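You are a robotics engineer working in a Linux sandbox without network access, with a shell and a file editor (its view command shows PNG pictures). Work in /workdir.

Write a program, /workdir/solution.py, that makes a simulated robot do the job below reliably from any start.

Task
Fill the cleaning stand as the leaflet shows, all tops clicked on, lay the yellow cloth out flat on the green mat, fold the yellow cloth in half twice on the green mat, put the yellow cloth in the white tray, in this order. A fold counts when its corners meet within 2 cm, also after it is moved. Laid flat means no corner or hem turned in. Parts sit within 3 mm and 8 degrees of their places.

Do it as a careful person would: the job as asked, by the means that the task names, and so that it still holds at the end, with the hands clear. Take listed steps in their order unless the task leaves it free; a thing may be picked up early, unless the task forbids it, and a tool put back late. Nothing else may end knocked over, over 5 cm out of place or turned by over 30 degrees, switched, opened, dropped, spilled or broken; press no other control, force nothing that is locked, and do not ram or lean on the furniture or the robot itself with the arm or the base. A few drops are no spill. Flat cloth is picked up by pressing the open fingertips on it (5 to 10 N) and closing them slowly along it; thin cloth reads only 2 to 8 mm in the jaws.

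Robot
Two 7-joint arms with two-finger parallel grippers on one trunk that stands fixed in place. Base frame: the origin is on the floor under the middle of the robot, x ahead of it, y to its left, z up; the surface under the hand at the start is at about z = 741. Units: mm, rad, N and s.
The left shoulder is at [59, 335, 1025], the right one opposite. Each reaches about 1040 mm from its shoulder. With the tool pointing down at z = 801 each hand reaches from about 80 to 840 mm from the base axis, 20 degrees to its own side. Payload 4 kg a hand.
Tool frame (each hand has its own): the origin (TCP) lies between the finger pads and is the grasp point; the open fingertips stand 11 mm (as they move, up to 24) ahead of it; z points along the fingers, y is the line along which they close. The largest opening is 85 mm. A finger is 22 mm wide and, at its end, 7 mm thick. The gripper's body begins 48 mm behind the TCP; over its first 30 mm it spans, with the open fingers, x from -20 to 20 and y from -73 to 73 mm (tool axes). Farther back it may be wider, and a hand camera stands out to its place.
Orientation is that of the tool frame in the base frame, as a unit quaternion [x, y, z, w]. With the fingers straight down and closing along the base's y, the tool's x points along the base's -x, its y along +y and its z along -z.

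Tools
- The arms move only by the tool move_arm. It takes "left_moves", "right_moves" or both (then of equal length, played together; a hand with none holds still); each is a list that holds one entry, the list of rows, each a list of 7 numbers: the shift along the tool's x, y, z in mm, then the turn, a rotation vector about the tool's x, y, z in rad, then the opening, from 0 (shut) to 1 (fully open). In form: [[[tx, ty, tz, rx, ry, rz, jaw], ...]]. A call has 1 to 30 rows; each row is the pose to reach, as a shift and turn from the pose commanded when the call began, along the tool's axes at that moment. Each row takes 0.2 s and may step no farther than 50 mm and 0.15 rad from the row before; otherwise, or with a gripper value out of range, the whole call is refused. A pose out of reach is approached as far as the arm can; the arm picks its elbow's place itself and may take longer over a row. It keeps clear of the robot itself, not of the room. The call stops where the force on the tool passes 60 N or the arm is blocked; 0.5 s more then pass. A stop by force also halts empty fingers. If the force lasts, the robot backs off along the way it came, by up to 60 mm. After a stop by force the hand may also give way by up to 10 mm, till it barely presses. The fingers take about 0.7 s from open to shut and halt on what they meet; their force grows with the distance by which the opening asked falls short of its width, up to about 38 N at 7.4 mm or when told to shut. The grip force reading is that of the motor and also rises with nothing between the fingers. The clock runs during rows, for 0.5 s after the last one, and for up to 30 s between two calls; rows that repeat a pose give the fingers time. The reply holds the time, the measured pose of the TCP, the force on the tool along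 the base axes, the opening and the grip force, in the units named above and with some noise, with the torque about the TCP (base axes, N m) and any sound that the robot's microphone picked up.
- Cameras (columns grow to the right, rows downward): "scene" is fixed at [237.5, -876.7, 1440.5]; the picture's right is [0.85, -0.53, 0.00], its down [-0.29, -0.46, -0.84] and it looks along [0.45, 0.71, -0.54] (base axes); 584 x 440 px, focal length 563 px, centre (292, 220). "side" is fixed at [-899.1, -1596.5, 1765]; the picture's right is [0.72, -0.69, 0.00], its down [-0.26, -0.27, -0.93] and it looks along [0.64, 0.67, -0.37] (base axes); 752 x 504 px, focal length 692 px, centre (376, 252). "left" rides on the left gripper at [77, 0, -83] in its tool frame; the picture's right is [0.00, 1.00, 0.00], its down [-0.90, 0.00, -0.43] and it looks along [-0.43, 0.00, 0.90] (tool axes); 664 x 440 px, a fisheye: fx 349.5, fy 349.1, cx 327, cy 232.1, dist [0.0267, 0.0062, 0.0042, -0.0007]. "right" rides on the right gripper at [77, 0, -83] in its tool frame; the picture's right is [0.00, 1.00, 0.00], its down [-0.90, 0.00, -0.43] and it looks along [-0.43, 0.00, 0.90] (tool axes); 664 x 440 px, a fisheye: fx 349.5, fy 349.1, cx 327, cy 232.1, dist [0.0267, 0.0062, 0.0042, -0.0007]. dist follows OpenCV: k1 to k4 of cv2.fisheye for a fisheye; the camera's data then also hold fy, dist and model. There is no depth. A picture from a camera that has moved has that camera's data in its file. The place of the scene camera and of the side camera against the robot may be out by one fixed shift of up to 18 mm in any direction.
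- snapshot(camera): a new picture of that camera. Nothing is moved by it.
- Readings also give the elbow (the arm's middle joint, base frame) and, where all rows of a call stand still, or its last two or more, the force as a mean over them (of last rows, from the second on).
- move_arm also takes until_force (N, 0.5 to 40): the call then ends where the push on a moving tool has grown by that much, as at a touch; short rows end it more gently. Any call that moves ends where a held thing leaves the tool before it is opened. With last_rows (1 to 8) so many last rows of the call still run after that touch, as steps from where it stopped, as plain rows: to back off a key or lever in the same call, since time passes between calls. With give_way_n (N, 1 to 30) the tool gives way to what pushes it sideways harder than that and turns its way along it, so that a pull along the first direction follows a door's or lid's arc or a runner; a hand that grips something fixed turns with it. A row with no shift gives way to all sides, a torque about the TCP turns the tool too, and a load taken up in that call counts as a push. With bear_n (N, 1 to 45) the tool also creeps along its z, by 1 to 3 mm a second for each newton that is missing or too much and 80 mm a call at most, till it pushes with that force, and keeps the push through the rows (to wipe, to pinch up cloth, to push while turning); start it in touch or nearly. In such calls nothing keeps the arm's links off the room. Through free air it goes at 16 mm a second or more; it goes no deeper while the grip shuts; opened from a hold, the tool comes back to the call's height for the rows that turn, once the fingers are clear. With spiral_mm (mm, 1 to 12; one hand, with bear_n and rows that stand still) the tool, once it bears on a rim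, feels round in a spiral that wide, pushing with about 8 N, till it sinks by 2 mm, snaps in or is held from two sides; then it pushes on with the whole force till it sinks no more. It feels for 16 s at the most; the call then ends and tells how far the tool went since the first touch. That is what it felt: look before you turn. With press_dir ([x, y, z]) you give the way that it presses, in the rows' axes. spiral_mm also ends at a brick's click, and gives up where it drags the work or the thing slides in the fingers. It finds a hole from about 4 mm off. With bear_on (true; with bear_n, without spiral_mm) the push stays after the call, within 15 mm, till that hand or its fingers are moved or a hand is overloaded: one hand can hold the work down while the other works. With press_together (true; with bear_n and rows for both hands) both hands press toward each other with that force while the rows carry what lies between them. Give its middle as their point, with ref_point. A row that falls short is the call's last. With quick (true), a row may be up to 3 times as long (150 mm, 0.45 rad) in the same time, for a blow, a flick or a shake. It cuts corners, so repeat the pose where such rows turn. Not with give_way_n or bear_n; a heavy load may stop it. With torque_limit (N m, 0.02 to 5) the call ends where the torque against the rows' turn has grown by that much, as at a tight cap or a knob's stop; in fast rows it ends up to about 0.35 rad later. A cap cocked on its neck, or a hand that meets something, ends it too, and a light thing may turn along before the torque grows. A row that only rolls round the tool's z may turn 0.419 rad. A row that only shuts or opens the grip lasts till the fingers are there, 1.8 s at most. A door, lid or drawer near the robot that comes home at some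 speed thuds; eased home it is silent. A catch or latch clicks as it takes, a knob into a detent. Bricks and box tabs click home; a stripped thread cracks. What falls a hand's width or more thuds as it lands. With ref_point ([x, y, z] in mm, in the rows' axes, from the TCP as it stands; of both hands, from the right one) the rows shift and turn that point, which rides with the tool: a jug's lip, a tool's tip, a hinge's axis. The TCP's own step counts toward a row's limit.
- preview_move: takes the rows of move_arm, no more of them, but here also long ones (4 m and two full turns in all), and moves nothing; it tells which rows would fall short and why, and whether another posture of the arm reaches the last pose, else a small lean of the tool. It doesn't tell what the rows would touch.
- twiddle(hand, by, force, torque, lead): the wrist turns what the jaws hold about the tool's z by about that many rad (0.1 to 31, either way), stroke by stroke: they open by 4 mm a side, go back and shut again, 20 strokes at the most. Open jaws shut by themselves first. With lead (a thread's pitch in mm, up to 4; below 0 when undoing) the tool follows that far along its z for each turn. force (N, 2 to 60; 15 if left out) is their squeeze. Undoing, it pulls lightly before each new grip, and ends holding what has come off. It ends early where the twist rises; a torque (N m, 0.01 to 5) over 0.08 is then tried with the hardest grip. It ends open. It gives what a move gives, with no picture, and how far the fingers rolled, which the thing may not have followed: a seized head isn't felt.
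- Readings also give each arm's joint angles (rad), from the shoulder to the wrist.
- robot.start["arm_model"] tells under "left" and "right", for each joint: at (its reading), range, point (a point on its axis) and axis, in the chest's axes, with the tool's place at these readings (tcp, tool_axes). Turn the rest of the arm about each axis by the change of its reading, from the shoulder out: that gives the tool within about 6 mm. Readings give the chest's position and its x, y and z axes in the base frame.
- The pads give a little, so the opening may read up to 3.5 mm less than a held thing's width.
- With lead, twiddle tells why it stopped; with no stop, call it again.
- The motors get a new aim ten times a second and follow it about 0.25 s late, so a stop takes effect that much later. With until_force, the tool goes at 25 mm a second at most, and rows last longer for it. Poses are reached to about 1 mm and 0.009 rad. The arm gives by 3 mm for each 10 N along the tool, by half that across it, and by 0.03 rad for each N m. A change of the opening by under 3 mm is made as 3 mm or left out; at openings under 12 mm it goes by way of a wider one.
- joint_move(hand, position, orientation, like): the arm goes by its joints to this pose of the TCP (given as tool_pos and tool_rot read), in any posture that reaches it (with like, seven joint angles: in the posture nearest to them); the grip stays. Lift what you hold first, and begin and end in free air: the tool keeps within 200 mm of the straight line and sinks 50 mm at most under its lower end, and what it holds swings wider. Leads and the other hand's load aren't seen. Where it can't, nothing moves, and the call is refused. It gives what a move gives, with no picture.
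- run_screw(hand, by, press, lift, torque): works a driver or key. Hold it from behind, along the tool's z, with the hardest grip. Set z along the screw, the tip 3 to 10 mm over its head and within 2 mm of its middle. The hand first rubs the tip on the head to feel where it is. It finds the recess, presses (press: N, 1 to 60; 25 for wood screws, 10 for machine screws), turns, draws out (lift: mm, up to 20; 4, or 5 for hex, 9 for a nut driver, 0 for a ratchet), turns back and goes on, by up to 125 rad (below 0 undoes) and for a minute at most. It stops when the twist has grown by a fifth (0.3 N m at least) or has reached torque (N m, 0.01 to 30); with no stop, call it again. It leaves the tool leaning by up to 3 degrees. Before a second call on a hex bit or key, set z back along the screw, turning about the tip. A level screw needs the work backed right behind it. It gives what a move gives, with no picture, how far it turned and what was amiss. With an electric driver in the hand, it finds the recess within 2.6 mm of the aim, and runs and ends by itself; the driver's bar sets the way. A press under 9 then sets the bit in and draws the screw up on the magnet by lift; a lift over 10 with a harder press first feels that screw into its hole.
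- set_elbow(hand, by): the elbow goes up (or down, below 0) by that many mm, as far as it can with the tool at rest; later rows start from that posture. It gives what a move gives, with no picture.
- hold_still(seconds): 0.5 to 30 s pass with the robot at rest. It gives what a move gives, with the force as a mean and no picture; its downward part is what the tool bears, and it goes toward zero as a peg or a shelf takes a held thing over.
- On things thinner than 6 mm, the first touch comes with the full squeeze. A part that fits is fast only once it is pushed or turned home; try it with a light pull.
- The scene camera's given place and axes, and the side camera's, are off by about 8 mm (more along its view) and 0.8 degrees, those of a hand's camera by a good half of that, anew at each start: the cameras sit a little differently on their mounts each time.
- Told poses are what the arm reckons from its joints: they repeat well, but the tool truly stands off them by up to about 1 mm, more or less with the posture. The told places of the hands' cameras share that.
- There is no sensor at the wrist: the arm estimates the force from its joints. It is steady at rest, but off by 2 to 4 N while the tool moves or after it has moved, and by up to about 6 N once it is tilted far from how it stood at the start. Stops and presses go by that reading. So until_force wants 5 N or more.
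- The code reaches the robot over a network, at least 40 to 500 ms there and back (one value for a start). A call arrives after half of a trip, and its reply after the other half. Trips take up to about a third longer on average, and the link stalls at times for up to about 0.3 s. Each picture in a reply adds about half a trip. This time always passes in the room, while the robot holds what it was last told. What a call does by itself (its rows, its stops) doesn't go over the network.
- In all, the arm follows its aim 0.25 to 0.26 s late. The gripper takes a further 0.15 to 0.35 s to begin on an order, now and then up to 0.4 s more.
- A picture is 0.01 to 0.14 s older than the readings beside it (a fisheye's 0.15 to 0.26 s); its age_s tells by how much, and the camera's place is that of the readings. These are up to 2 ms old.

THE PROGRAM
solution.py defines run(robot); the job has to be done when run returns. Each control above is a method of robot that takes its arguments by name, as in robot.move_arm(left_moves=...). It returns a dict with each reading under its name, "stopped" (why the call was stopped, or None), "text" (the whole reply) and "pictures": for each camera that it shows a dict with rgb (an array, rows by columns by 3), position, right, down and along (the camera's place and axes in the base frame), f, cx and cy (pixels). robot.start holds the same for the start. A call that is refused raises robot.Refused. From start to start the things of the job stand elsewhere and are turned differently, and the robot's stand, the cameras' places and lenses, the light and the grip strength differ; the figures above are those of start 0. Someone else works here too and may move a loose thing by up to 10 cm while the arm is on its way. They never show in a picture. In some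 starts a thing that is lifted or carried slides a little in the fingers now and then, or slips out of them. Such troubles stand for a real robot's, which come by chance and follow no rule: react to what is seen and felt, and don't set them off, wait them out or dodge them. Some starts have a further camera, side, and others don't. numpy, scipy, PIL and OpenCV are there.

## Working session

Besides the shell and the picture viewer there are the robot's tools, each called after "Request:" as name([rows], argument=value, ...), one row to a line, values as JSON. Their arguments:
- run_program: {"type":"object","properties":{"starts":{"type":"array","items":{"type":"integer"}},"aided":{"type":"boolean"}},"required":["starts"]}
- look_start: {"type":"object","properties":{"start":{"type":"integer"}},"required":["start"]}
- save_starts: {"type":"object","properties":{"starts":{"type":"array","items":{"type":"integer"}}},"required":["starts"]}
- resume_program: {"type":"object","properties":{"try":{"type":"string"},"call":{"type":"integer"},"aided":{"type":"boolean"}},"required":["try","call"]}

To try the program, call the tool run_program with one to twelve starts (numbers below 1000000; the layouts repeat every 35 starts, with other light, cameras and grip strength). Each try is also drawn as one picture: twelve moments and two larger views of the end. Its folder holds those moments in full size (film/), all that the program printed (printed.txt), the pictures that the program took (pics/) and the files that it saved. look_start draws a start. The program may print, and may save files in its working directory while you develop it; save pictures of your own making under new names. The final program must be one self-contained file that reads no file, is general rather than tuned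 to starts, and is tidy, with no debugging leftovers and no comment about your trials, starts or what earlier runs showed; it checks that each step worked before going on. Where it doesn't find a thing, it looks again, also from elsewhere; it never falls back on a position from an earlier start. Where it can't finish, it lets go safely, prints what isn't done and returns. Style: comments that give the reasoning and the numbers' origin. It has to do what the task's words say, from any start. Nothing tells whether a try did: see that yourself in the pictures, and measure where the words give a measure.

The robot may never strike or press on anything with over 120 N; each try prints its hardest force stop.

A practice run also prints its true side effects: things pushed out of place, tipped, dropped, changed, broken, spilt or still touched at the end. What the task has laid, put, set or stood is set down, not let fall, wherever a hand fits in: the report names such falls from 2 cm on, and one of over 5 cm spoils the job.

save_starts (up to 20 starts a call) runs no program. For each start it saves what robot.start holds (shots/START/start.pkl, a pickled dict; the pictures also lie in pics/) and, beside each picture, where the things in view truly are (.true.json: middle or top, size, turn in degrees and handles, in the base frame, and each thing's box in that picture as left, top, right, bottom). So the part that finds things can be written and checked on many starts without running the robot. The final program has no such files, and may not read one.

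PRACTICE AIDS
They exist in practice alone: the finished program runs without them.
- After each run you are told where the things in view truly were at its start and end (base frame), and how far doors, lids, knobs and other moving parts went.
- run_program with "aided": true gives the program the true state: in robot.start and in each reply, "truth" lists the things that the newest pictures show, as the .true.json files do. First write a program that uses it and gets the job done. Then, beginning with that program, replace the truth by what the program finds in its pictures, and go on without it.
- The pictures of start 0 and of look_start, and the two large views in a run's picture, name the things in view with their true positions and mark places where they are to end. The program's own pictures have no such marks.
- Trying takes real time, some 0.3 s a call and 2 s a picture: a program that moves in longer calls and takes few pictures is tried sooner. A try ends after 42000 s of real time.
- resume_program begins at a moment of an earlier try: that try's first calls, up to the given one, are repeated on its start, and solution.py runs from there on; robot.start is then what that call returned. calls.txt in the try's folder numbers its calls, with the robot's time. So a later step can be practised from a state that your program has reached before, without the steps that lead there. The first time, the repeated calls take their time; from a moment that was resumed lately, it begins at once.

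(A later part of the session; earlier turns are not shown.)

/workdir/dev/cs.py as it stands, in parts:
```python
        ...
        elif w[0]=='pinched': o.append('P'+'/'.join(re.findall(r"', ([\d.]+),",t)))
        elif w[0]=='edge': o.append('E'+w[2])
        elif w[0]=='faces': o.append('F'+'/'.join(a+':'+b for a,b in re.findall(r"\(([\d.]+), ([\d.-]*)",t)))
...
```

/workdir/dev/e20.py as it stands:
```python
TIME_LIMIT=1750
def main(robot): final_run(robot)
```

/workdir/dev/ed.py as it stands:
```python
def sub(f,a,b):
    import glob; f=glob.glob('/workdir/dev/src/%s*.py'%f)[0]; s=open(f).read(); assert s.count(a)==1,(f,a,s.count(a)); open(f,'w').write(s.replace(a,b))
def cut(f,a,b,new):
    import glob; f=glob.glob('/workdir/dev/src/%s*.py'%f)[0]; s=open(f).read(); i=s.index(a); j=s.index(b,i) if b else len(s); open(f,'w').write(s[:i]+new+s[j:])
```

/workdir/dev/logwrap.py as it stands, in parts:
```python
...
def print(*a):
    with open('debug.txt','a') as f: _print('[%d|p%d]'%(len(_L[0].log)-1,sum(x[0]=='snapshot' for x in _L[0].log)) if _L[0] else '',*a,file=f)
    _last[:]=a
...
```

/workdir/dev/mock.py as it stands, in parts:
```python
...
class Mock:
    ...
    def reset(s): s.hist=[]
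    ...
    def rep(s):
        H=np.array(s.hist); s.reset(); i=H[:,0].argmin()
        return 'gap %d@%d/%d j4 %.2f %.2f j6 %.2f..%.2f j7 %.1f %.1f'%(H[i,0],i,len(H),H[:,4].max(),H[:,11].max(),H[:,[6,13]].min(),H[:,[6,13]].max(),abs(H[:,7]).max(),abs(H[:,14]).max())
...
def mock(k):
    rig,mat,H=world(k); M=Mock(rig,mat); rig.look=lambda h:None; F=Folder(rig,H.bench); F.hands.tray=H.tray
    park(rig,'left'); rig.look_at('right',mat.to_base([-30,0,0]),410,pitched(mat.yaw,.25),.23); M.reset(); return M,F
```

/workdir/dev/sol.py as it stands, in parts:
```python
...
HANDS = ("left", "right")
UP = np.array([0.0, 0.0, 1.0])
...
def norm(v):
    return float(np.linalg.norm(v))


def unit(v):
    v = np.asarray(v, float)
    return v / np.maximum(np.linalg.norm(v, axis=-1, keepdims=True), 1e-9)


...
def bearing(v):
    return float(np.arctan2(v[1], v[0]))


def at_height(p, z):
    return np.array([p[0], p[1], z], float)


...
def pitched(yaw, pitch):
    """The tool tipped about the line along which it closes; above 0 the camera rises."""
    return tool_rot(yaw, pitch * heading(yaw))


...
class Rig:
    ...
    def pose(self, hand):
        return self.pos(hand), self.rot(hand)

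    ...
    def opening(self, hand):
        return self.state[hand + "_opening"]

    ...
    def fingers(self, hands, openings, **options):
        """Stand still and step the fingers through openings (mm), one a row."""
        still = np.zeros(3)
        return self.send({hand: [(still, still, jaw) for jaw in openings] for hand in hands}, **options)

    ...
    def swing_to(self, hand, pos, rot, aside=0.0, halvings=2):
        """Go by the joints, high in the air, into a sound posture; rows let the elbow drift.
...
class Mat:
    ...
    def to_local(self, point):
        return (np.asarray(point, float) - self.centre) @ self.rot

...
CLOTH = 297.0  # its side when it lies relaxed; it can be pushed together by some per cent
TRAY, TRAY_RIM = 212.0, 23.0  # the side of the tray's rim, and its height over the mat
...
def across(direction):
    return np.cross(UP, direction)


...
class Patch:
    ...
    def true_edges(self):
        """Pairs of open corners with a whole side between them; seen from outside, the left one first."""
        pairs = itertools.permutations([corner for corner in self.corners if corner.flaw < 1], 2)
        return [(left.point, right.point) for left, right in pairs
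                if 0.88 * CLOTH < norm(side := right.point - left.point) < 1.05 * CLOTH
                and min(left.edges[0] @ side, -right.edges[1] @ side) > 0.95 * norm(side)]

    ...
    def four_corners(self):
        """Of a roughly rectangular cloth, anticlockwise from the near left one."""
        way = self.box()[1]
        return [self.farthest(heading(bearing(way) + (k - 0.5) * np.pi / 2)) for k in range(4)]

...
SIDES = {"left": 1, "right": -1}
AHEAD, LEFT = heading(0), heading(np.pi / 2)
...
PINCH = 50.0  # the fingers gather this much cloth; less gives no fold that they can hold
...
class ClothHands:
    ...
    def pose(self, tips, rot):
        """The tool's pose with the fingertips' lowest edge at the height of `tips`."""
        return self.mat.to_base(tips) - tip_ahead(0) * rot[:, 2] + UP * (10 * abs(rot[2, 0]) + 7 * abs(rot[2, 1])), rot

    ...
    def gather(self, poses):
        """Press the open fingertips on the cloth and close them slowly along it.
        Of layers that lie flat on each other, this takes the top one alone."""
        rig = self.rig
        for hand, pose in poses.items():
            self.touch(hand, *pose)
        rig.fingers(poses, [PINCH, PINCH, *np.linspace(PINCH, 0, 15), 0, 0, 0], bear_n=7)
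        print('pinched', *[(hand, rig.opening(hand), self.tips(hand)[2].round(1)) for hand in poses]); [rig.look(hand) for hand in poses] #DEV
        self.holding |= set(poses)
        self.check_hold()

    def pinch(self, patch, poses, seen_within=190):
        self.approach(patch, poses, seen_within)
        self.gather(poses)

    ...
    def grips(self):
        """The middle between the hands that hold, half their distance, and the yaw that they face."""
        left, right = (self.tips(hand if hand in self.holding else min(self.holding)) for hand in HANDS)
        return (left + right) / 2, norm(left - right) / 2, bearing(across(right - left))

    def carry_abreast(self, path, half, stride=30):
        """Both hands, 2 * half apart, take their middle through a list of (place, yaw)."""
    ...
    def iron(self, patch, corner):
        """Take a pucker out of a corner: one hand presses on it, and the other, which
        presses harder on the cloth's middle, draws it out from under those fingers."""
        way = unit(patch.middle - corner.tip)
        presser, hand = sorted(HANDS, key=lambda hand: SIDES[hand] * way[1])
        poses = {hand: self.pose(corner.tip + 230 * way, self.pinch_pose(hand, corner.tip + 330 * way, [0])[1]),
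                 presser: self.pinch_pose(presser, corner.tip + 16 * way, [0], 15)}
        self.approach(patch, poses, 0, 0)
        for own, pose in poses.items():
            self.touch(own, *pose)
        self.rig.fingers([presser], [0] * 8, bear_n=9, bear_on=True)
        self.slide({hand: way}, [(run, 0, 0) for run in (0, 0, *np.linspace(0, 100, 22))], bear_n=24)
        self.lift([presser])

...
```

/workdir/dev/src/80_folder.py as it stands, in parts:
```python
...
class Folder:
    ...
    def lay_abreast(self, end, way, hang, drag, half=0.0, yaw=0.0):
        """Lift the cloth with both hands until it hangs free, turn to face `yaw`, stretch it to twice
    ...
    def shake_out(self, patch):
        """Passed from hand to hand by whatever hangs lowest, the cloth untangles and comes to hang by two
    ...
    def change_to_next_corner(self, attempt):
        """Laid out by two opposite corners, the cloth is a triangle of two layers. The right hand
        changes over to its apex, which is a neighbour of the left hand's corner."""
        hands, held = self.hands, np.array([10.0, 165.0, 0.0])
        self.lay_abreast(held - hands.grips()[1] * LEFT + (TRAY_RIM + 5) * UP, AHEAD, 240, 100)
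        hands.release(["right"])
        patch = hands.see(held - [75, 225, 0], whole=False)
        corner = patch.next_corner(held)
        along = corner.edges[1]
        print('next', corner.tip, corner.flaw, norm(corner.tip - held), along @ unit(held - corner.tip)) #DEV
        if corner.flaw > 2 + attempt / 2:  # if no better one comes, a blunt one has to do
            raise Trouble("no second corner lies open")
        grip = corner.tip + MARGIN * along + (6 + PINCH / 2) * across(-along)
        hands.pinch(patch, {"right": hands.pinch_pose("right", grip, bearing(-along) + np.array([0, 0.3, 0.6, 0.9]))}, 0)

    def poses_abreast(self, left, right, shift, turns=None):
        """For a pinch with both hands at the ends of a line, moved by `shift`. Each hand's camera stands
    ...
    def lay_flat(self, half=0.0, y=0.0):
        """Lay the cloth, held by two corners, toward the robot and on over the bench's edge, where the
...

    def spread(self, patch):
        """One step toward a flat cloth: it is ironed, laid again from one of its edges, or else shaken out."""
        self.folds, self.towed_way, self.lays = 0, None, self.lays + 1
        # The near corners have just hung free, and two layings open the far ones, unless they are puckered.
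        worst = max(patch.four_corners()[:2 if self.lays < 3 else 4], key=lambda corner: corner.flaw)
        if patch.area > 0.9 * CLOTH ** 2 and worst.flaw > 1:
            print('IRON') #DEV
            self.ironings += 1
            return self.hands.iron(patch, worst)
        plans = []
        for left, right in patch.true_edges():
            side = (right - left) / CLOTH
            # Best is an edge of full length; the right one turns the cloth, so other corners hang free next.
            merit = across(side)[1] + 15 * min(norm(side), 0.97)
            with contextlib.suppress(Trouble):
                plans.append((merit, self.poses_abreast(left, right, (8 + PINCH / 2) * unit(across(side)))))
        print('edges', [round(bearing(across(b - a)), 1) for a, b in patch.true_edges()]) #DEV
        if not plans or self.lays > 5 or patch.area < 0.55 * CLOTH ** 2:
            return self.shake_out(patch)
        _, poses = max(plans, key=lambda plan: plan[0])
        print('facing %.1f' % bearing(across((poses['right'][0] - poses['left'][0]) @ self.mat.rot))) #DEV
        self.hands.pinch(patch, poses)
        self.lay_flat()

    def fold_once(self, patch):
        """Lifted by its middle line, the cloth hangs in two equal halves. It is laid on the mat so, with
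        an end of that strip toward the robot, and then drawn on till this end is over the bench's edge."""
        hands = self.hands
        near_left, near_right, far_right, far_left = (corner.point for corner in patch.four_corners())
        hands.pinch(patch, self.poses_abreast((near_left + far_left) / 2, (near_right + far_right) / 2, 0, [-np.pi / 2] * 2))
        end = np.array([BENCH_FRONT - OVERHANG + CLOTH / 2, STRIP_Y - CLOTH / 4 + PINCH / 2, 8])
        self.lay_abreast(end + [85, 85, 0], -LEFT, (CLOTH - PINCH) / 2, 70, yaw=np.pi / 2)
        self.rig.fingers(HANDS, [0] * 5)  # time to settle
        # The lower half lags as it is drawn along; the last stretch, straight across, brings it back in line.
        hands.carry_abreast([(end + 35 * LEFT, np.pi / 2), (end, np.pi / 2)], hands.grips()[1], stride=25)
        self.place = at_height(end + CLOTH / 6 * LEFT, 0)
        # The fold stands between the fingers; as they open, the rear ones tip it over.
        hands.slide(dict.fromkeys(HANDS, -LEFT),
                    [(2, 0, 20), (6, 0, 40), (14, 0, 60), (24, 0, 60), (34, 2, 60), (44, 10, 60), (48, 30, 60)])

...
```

```bash
cd /workdir; python3 dev/cs.py 68; grep "patch\|CLOTH  " runs/068_start31/debug.txt | cut -c1-200
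```

```text
31: | .98#2 IRON | .58#3 r0.0 P8.0 l2.0 c326 .42#14 !(no second corner lies open) r2.0 c319 l2.0 c315 .45#28 !(no second corner lies open) r2.0 c336 l2.0 c314 .45#44 P2.0 .67#47 | .93#48 IRON | .81#49 P2.4 l2.0 c156 r2.0 c353 l2.7 c317 r2.0 c337 l2.0 c320 .42#91 !(no second corner lies open) r2.4 c333 l2.4 c324 .26#110 P4.1 .35#113 !(the cloth lies doubled) l2.4 c197 EXC <run_path>.Trouble: the cloth stays tangled
[13|p3] patch True 0.98 box [300. 299.] [289. 286. 299. 269.] [0.5 1.3 0.4 0.9]
[13|p3] CLOTH  [[114, -147, 1], [-171, -105, 8], [-151, 172, 8], [100, 129, 1]] 0.98 t 1244.6
[31|p4] patch True 0.58 box [233. 317.] [199. 200. 280. 222.] [0.6 0.5 1.5 1.7]
[31|p4] CLOTH  [[124, -109, 1], [-63, -30, 8], [-100, 159, 5], [103, 132, 5]] 0.59 t 1296.6
[71|p15] patch True 0.42 box [172. 388.] [424.   0. 424.   0.] [4.9 1.4 1.4 4.9]
[71|p15] CLOTH  [[8, 193, 38], [-117, -26, 1], [-10, -185, 4], [-101, -6, 4]] 0.4 t 1394.3
[121|p29] patch True 0.45 box [175. 412.] [413.  26. 410.   0.] [2.7 2.9 2.8 2.7]
[121|p29] CLOTH  [[8, 194, 42], [-70, -24, 1], [23, -222, -1], [-107, -42, 1]] 0.45 t 1521.5
[175|p45] patch True 0.45 box [176. 393.] [300.   0. 408. 211.] [2.6 3.2 3.2 1.6]
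[175|p45] CLOTH  [[10, 199, 54], [-98, -4, 1], [21, -207, 7], [8, -16, 19]] 0.44 t 1665.0
[193|p48] patch True 0.67 box [256. 280.] [253. 200. 216. 201.] [2.3 1.7 0.3 2.5]
[193|p48] CLOTH  [[-254, 112, -99], [-270, -101, -2], [-26, -126, 5], [-116, 102, 1]] 0.72 t 1713.5
[212|p49] patch True 0.93 box [303. 295.] [291. 294. 216. 307.] [1.7 0.7 0.5 2.3]
[212|p49] CLOTH  [[-175, 161, 1], [-199, -121, 9], [87, -161, 4], [36, 64, 1]] 0.93 t 1766.0
[230|p50] patch True 0.81 box [309. 284.] [278. 279. 178. 298.] [0.6 1.9 0.7 1.9]
[230|p50] CLOTH  [[-175, 162, 1], [-178, -113, 3], [96, -140, 1], [24, 45, 1]] 0.81 t 1815.5
[360|p92] patch True 0.42 box [162. 399.] [434.  56. 397.   0.] [4.  2.2 3.  4. ]
[360|p92] CLOTH  [[-5, -214, 0], [-65, -23, 4], [9, 196, 42], [-110, -21, 20]] 0.41 t 2155.8
[420|p111] patch True 0.26 box [127. 389.] [427.   0. 427.   0.] [4.3 3.1 3.1 4.3]
[420|p111] CLOTH  [[12, -210, 11], [-94, -15, 6], [2, 199, 48], [-69, -1, 2]] 0.28 t 2304.4
[438|p114] patch True 0.35 box [298. 155.] [159. 248.   0. 301.] [1.5 3.  1.3 1.3]
[438|p114] CLOTH  [[-53, -142, 10], [-286, -90, 6], [-262, 105, -118], [-273, -71, 36]] 0.39 t 2351.9
    self.spread(patch)
    return self.shake_out(patch)
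```

```bash
cd /workdir/dev; python3 top.py 5 400 68:31,4,15,29,45,48,49,50,92,111,114; grep "next\|widen" ../runs/068_start31/debug.txt; grep -h "] next" ../runs/062_start*/debug.txt | cut -c1-110
```

```text
[62|p13] widen 0 154.86687699765184 154.86687699765184
[64|p13] widen 0.0 154.61228688853998 154.61228688853998
[71|p15] next [-117.88   -4.76    0.  ] 2.937586242044616 212.54103051356634 0.9902584024978409
[112|p27] widen 190 149.0893957818843 189.7383862013848
[114|p27] widen 0.0 189.89982312248213 189.89982312248213
[121|p29] next [-115.84   18.53    0.  ] 3.8611075671699613 193.10107901945125 0.9997582126327239
[166|p43] widen 190 149.51372809516127 189.6085489155237
[168|p43] widen 0.0 189.71876060328051 189.71876060328051
[175|p45] next [-123.17   33.12    0.  ] 2.6262484919322304 187.4218258420917 0.9998417856942018
[186|p46] widen 126.5 87.57981789909334 91.93111964966299
[351|p90] widen 190 151.93601333637878 189.8726731972587
[353|p90] widen 0.0 189.9125013420284 189.9125013420284
[360|p92] next [-91.94  37.02   0.  ] 4.496716481543738 163.6191756079777 0.9997752093355549
[411|p109] widen 190 153.5065880022241 189.80977965877116
[413|p109] widen 0.0 189.8008228649946 189.8008228649946
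[420|p111] next [-93.33 -14.69   0.  ] 1.1050304955395904 207.28130632610552 0.9982370045331778
[431|p112] widen 126.5 95.13343270614756 104.55385524834175
[374|p84] next [-185.93    8.98    0.  ] 0.2816068648176181 250.46333738055014 0.9978765254467862
[403|p94] next [-123.95   21.75    0.  ] 2.6279102881433203 196.11956218453312 0.9715964930090148
[459|p111] next [-149.97   -7.47    0.  ] 0.38698454886107864 235.23706191811107 0.99984926264022
[407|p98] next [-94.92  12.1    0.  ] 2.4499422169640894 185.43581826012644 0.9774551651154151
[494|p121] next [-133.98  -12.22    0.  ] 2.586723974371464 228.33272937188815 0.9536132780405603
[657|p159] next [-112.42   26.6     0.  ] 5.094348289939041 184.7722807577757 0.9916967937121652
[711|p175] next [-114.66   -1.06    0.  ] 1.8560900953590962 207.64505690903692 0.9752800141787695
[411|p101] next [-133.99  -15.01    0.  ] 0.36844822665772375 230.51619744558545 0.993663625431325
[358|p81] next [-155.98   -9.79    0.  ] 0.41679445190432957 241.0431818967439 0.9999994652494367
[544|p145] next [-152.5    25.34    0.  ] 0.30230087557614516 214.2696042639321 0.9921432961918722
[353|p83] next [-102.1    41.54    0.  ] 4.9897123387430256 166.75440323769826 0.9969565759166557
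[411|p101] next [-142.86  -18.94    0.  ] 0.24018343904361936 239.16529084659442 0.9978813470488134
[434|p100] next [-113.34   38.25    0.  ] 3.3367818285272577 176.85450659324474 0.9664646123502633
[490|p117] next [-145.3   -19.55    0.  ] 0.2983445270279961 241.19360015121705 0.9981563969974446
[666|p155] next [-129.66   60.88    0.  ] 0.60589366632394 174.20232036684894 0.9982253345901814
[761|p182] next [-124.52   -5.79    0.  ] 3.3955143690093754 217.40754993923784 0.9865223073380484
[813|p197] next [-122.66   -0.09    0.  ] 3.209484768292524 211.78724999640977 0.9898260812916333
[435|p105] next [-145.94  -19.03    0.  ] 0.40675373720465186 241.2100217332821 0.9984275796260209
[353|p81] next [-159.71  -30.74    0.  ] 0.3735969621545578 259.0696498303426 0.9859068090071823
[430|p97] next [-83.51  51.17   0.  ] 2.119476750979383 147.3089453666979 0.9087315747854801
[486|p114] next [-150.64  -49.82    0.  ] 0.30651913150504967 268.23873473999475 0.9961235535992092
[400|p88] next [-118.79   58.36    0.  ] 3.156499925325512 167.20503014315003 0.9576677138005084
[458|p106] next [-148.93   -1.69    0.  ] 0.28198689470864413 230.3175346485214 0.9989434889746434
[433|p99] next [-162.93  -17.87    0.  ] 0.21444139391977773 251.68695208077222 0.9999183098186369
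[641|p140] next [-190.93   35.05    0.  ] 0.4893222358991429 239.29293016128034 0.9951289514144036
```

View /workdir/view/a.png

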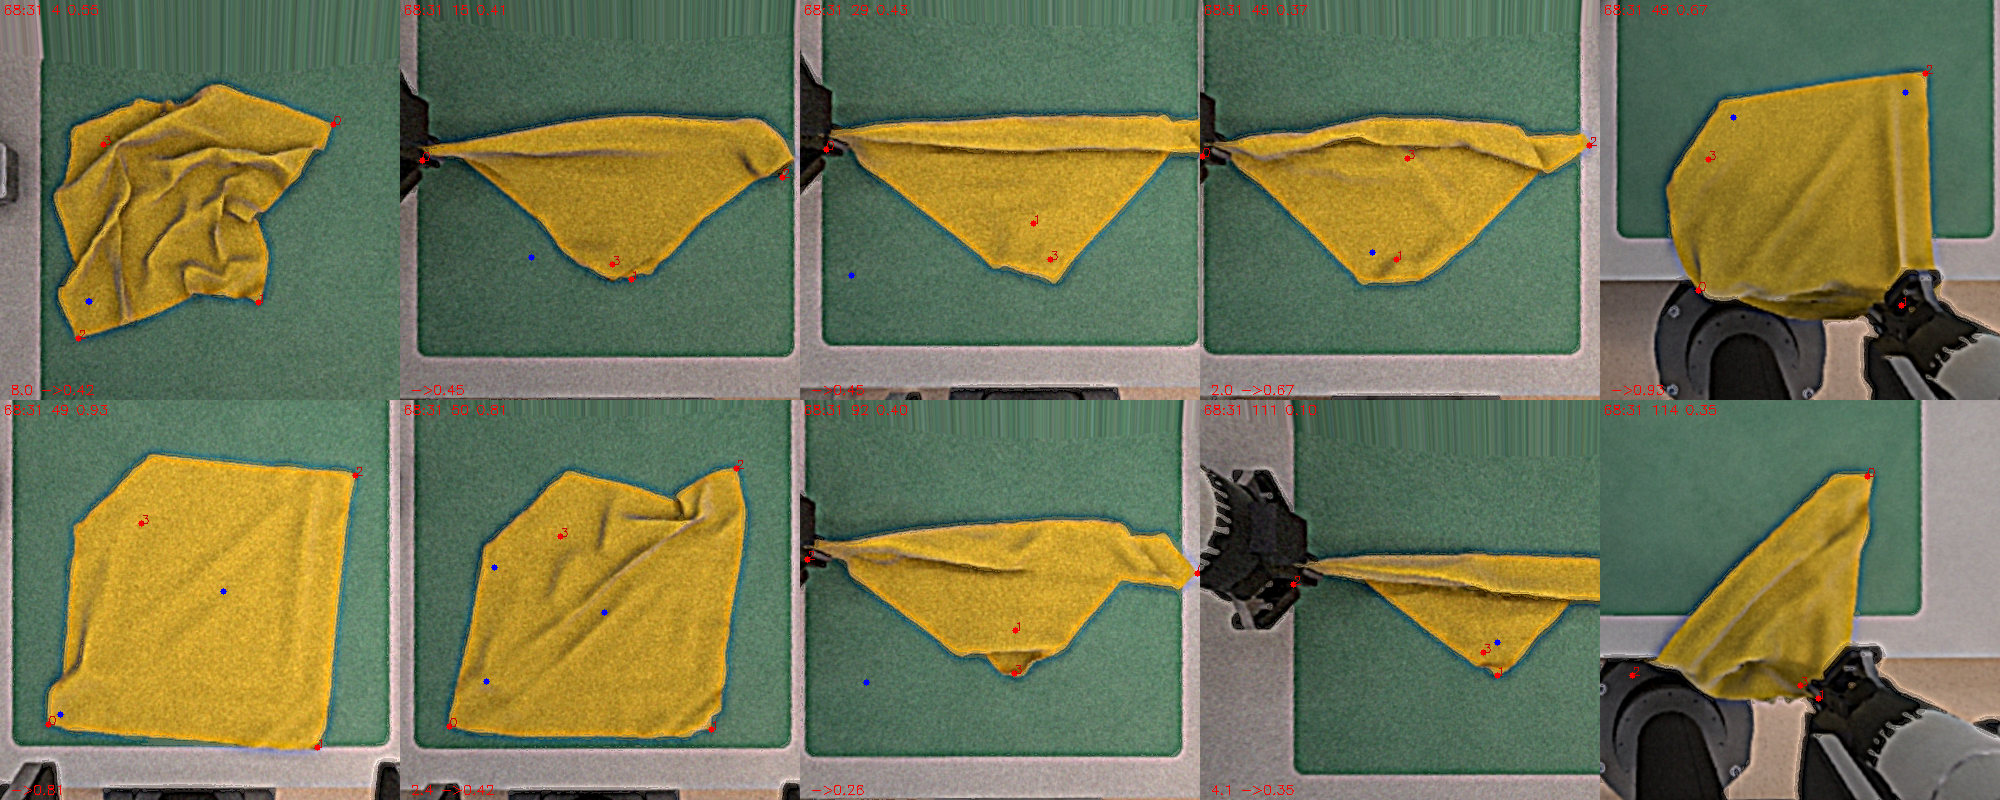

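```bash
cd /workdir && cat > /tmp/e.py <<'EOF'
import sys; sys.path.insert(0,'/workdir/dev')
from ed import *
cut('80','    def spread(self','    def fold_once(self','''    def spread(self, patch):
        """One step toward a flat cloth: it is laid again from one of its edges, ironed, or else shaken out."""
        self.folds, self.towed_way, self.lays = 0, None, self.lays + 1
        plans = []
        for left, right in patch.true_edges():
            side = (right - left) / CLOTH
            # Best is an edge of full length; the right one turns the cloth, so other corners hang free next.
            merit = across(side)[1] + 15 * min(norm(side), 0.97)
            with contextlib.suppress(Trouble):
                plans.append((merit, self.poses_abreast(left, right, (8 + PINCH / 2) * unit(across(side)))))
        print('edges', [round(bearing(across(b - a)), 1) for a, b in patch.true_edges()]) #DEV
        # The near corners have just hung free, and two more layings open the far ones, unless they are puckered.
        worst = max(patch.four_corners()[:2 if self.lays < 3 else 4], key=lambda corner: corner.flaw)
        if (not plans or self.lays == 3) and patch.area > 0.93 * CLOTH ** 2 and worst.flaw > 1:
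            print('IRON') #DEV
            self.ironings += 1
            self.hands.iron(patch, worst)
        elif not plans or self.lays > 5 or patch.area < 0.55 * CLOTH ** 2:
            self.shake_out(patch)
        else:
            _, poses = max(plans, key=lambda plan: plan[0])
            print('facing %.1f' % bearing(across((poses['right'][0] - poses['left'][0]) @ self.mat.rot))) #DEV
            self.hands.pinch(patch, poses)
            self.lay_flat()

''')
sub('75','bear_n=9, bear_on','bear_n=5, bear_on')
sub('75','np.linspace(0, 100, 22))], bear_n=24','np.linspace(0, 75, 20))], bear_n=20')
sub('75','corner.tip + 330 * way','corner.tip + 305 * way')
sub('75','corner.tip + 16 * way','corner.tip + 20 * way')
sub('80','''        self.lay_abreast(held - hands.grips()[1] * LEFT + (TRAY_RIM + 5) * UP, AHEAD, 240, 100)
''','''        # It starts low and in front of the bench: drawn up over the edge, the apex can't be tucked under.
        self.lay_abreast(held - hands.grips()[1] * LEFT + (TRAY_RIM + 5) * UP, AHEAD, 140, 190)
''')
sub('75','''        rig.fingers(poses, [PINCH, PINCH, *np.linspace(PINCH, 0, 15), 0, 0, 0], bear_n=7)
''','''        if self.holding: rig.fingers(poses, [PINCH, PINCH, *np.linspace(PINCH, 3.5, 15), 3.5, 3.5, 3.5, 3.5], bear_n=7); print('gentle', rig.opening('right'), rig.state['right_gripper_force']); rig.fingers(poses, [0, 0]) #DEV
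        else: #DEV
         rig.fingers(poses, [PINCH, PINCH, *np.linspace(PINCH, 0, 15), 0, 0, 0], bear_n=7)
''')
EOF
python3 /tmp/e.py; sed -i "s/        elif w\[0\]=='edge':/        elif w[0]=='gentle': o.append('g'+w[1]+':'+w[2])\n&/" dev/cs.py; sed -n '/def lay_abreast/,/self.place =/p' dev/src/80_folder.py; grep -h "hanging\|abreast\|CLOTH hang" runs/062_start26/debug.txt | head -4
```

```text
    def lay_abreast(self, end, way, hang, drag, half=0.0, yaw=0.0):
        """Lift the cloth with both hands until it hangs free, turn to face `yaw`, stretch it to twice
        `half` if it is held closer, and lay it out toward `way`; the hands' middle ends at `end`."""
        hands = self.hands
        middle, apart, facing = hands.grips()
        hands.carry({hand: [(at_height(hands.tips(hand), max(90, middle[2])), hands.yaw(hand), 0)] for hand in HANDS})
        top, *path = laying_path(np.array(end, float), way, hang, drag)
        hands.carry_abreast(list(zip(np.linspace(at_height(middle, top[2]), top, 7), np.linspace(facing, yaw, 7))), apart)
        hands.widen(half)
        half = hands.grips()[1] if half > apart else apart
        print('abreast', half, *[self.rig.force(h) for h in HANDS]); CLOTH_(self.mat, 'hang') #DEV
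        hands.carry_abreast([(place, yaw) for place in path], half, stride=25)
        self.place = at_height(end - way * hang / 3, 0)
[361|p81] CLOTH hanging [[-50, -101, 240], [-166, -99, 140], [-40, -117, 248], [-73, -131, 500]] 0.15 t 731.3
[367|p82] abreast 154.95614044649787 [ 1.2 -2.2 -0.7] [ 0.3  0.2 -0.6]
[368|p83] CLOTH hang [[-327, 5, 91], [-306, 196, 293], [-294, 55, 145], [-306, -172, 313]] 0.19 t 763.0
[384|p85] abreast 126.45413750018811 [-1.8 -1.8  1.4] [-1.9  2.  -0.4]
```

```bash
cd /workdir && cat > /tmp/e.py <<'EOF'
import sys; sys.path.insert(0,'/workdir/dev')
from ed import *
sub('80','''        hands.carry_abreast(list(zip(np.linspace(at_height(middle, top[2]), top, 7), np.linspace(facing, yaw, 7))), apart)
''','''        places = np.linspace(at_height(middle, max(middle[2], top[2])), top, 7)
        hands.carry_abreast(list(zip(places, np.linspace(facing, yaw, 7))), apart)
''')
EOF
python3 /tmp/e.py; echo "TIME_LIMIT=2100
def main(robot): final_run(robot)" > dev/e20.py; cat dev/build.sh; dev/build.sh dev/e20.py; cd dev; head -5 t_tand.py t_cal.py; cat > t_m2.py <<'EOF'
from mock import *
import sol,sys
sol.print=lambda *a:0; sol.CLOTH_=lambda *a,**k:0
def one(s):
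    o=[]
    for hang,drag in ((240,100),(140,190)):
      for half in (150,190):
        M,F=mock(s); H=F.hands; mid=at_height(F.mat.to_local([530,-130,0]),320)
        for h,sd in SIDES.items(): F.rig.jaws[h]=0; F.rig.swing_to(h,*H.pose(mid+sd*half*LEFT,pitched(F.mat.yaw+sd*np.pi/2,0)))
        H.holding=set(HANDS); M.reset()
        try:
            F.lay_abreast(np.array([10,165-half,28.]),AHEAD,hang,drag); o.append(M.rep())
        except Trouble as t: o.append(str(t)[-17:])
    return '%d '%s+' | '.join(x[x.find('j4'):x.find('j7')] if 'j4' in x else x for x in o)
from multiprocessing import Pool
for l in Pool().map(one,range(35)): print(l)
EOF
python3 t_m2.py
```

```text
#!/bin/bash
# usage: build.sh [experiment.py]  (no arg: final)
cd /workdir
if [ -z "$1" ]; then cat dev/src/*.py | grep -v '#DEV' > solution.py
else cat dev/src/*.py | sed 's/^def run(robot)/def final_run(robot)/' > solution.py; cat dev/logwrap.py "$@" >> solution.py; fi
cat dev/src/*.py > dev/sol.py
python3 -m py_compile solution.py
==> t_tand.py <==
from truth import *
from sol import *
from t_gap import segs,gaps
class R: pass
def world(s):

==> t_cal.py <==
import sys,time; sys.path.insert(0,'/workdir/dev')
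from pics import *; from sol import *; from truth import truth
import sol
np.set_printoptions(precision=2,suppress=True,linewidth=200)
class Run:
0 j4 2.01 1.90 j6 0.91..1.70  | j4 2.01 2.02 j6 0.85..1.66  | j4 2.21 2.09 j6 0.82..1.70  | j4 2.21 2.23 j6 0.79..1.66 
1 j4 1.96 1.78 j6 0.97..1.64  | j4 1.96 1.86 j6 0.97..1.59  | j4 2.15 1.95 j6 0.83..1.64  | j4 2.15 2.04 j6 0.83..1.59 
2 j4 1.91 1.69 j6 1.04..1.70  | j4 1.91 1.79 j6 1.04..1.65  | j4 2.11 1.87 j6 0.88..1.70  | j4 2.11 1.98 j6 0.88..1.65 
3 j4 1.91 1.69 j6 1.05..1.64  | j4 1.91 1.78 j6 1.05..1.59  | j4 2.09 1.85 j6 0.84..1.64  | j4 2.09 1.95 j6 0.84..1.59 
4 j4 1.93 2.04 j6 0.81..1.69  | j4 1.93 2.13 j6 0.76..1.65  | j4 2.12 2.25 j6 0.76..1.69  | j4 2.11 2.35 j6 0.73..1.65 
5 j4 1.79 1.85 j6 1.03..1.71  | j4 1.79 1.93 j6 0.99..1.66  | j4 1.97 2.04 j6 0.87..1.71  | j4 1.97 2.12 j6 0.85..1.66 
6 j4 2.00 1.89 j6 0.91..1.70  | j4 2.00 1.98 j6 0.91..1.65  | j4 2.22 2.09 j6 0.84..1.70  | j4 2.22 2.19 j6 0.84..1.65 
7 j4 1.94 1.91 j6 0.91..1.70  | j4 1.94 2.03 j6 0.84..1.65  | j4 2.12 2.10 j6 0.82..1.70  | j4 2.12 2.24 j6 0.77..1.65 
8 j4 2.07 1.69 j6 0.94..1.73  | j4 2.07 1.87 j6 0.89..1.68  | j4 2.28 1.87 j6 0.81..1.73  | j4 2.28 2.07 j6 0.80..1.68 
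9 j4 1.93 1.86 j6 1.00..1.69  | j4 1.93 1.95 j6 0.96..1.64  | j4 2.13 2.04 j6 0.85..1.69  | j4 2.12 2.15 j6 0.83..1.64 
10 j4 1.97 1.92 j6 0.93..1.68  | j4 1.97 2.02 j6 0.88..1.63  | j4 2.16 2.12 j6 0.83..1.68  | j4 2.16 2.23 j6 0.79..1.63 
11 j4 1.90 1.72 j6 1.06..1.69  | j4 1.90 1.87 j6 0.98..1.64  | j4 2.08 1.89 j6 0.84..1.69  | j4 2.08 2.05 j6 0.83..1.64 
12 j4 1.92 1.83 j6 1.02..1.67  | j4 1.92 1.94 j6 0.96..1.62  | j4 2.10 2.01 j6 0.84..1.67  | j4 2.10 2.13 j6 0.81..1.62 
13 j4 1.85 1.96 j6 0.91..1.72  | j4 1.85 2.04 j6 0.87..1.67  | j4 2.04 2.16 j6 0.83..1.72  | j4 2.04 2.25 j6 0.80..1.67 
14 j4 2.07 1.85 j6 0.90..1.70  | j4 2.07 1.98 j6 0.89..1.65  | j4 2.29 2.05 j6 0.80..1.70  | j4 2.29 2.19 j6 0.80..1.65 
15 j4 1.93 1.94 j6 0.92..1.72  | j4 1.93 2.02 j6 0.88..1.67  | j4 2.13 2.14 j6 0.85..1.72  | j4 2.13 2.24 j6 0.82..1.67 
16 j4 2.00 1.95 j6 0.87..1.69  | j4 2.00 2.07 j6 0.81..1.65  | j4 2.19 2.15 j6 0.80..1.69  | j4 2.19 2.28 j6 0.76..1.65 
17 j4 2.06 1.73 j6 0.92..1.66  | j4 2.06 1.85 j6 0.92..1.61  | j4 2.27 1.91 j6 0.80..1.66  | j4 2.27 2.03 j6 0.80..1.61 
18 j4 1.99 1.92 j6 0.92..1.68  | j4 1.99 2.00 j6 0.91..1.63  | j4 2.19 2.11 j6 0.83..1.68  | j4 2.19 2.21 j6 0.82..1.63 
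19 j4 1.93 1.91 j6 0.91..1.72  | j4 1.93 2.02 j6 0.85..1.68  | j4 2.12 2.10 j6 0.84..1.72  | j4 2.12 2.24 j6 0.80..1.68 
20 j4 1.92 1.76 j6 1.00..1.77  | j4 1.92 1.91 j6 0.92..1.73  | j4 2.11 1.95 j6 0.88..1.77  | j4 2.11 2.12 j6 0.86..1.73 
21 j4 1.79 1.71 j6 1.12..1.66  | j4 1.79 1.79 j6 1.12..1.61  | j4 1.97 1.88 j6 0.90..1.66  | j4 1.97 1.96 j6 0.88..1.61 
22 j4 1.86 1.86 j6 1.00..1.73  | j4 1.86 1.95 j6 0.96..1.68  | j4 2.06 2.06 j6 0.88..1.73  | j4 2.06 2.16 j6 0.85..1.68 
23 j4 1.92 1.94 j6 0.89..1.75  | j4 1.92 2.04 j6 0.84..1.70  | j4 2.12 2.15 j6 0.84..1.75  | j4 2.12 2.26 j6 0.81..1.70 
24 j4 1.79 1.97 j6 0.91..1.70  | j4 1.79 2.04 j6 0.88..1.65  | j4 1.97 2.17 j6 0.81..1.70  | j4 1.97 2.25 j6 0.79..1.65 
25 j4 1.79 1.59 j6 1.16..1.70  | j4 1.79 1.69 j6 1.16..1.65  | j4 1.97 1.76 j6 0.93..1.70  | j4 1.97 1.86 j6 0.93..1.65 
26 j4 1.89 1.89 j6 0.94..1.71  | j4 1.88 2.01 j6 0.88..1.66  | j4 2.06 2.08 j6 0.83..1.71  | j4 2.06 2.21 j6 0.79..1.66 
27 j4 1.90 1.84 j6 1.03..1.65  | j4 1.90 1.93 j6 0.98..1.61  | j4 2.08 2.02 j6 0.84..1.65  | j4 2.08 2.12 j6 0.81..1.61 
28 j4 1.98 1.63 j6 1.02..1.70  | j4 1.98 1.79 j6 1.02..1.65  | j4 2.18 1.80 j6 0.84..1.70  | j4 2.18 1.98 j6 0.84..1.65 
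29 j4 1.97 1.97 j6 0.83..1.74  | j4 1.97 2.09 j6 0.78..1.69  | j4 2.17 2.18 j6 0.81..1.74  | j4 2.17 2.31 j6 0.77..1.69 
30 j4 2.04 1.94 j6 0.88..1.68  | j4 2.04 2.04 j6 0.86..1.63  | j4 2.25 2.14 j6 0.80..1.68  | j4 2.25 2.25 j6 0.79..1.63 
31 j4 1.96 1.99 j6 0.87..1.66  | j4 1.96 2.08 j6 0.83..1.62  | j4 2.15 2.19 j6 0.78..1.66  | j4 2.15 2.29 j6 0.75..1.62 
32 j4 1.89 1.69 j6 1.05..1.68  | j4 1.89 1.78 j6 1.05..1.62  | j4 2.08 1.87 j6 0.88..1.68  | j4 2.08 1.96 j6 0.88..1.62 
33 j4 1.97 1.89 j6 0.94..1.71  | j4 1.97 1.98 j6 0.93..1.66  | j4 2.18 2.09 j6 0.85..1.71  | j4 2.18 2.19 j6 0.84..1.66 
34 j4 2.11 1.78 j6 0.87..1.68  | j4 2.11 1.91 j6 0.87..1.63  | j4 2.33 1.96 j6 0.79..1.68  | j4 2.33 2.10 j6 0.79..1.63 
```

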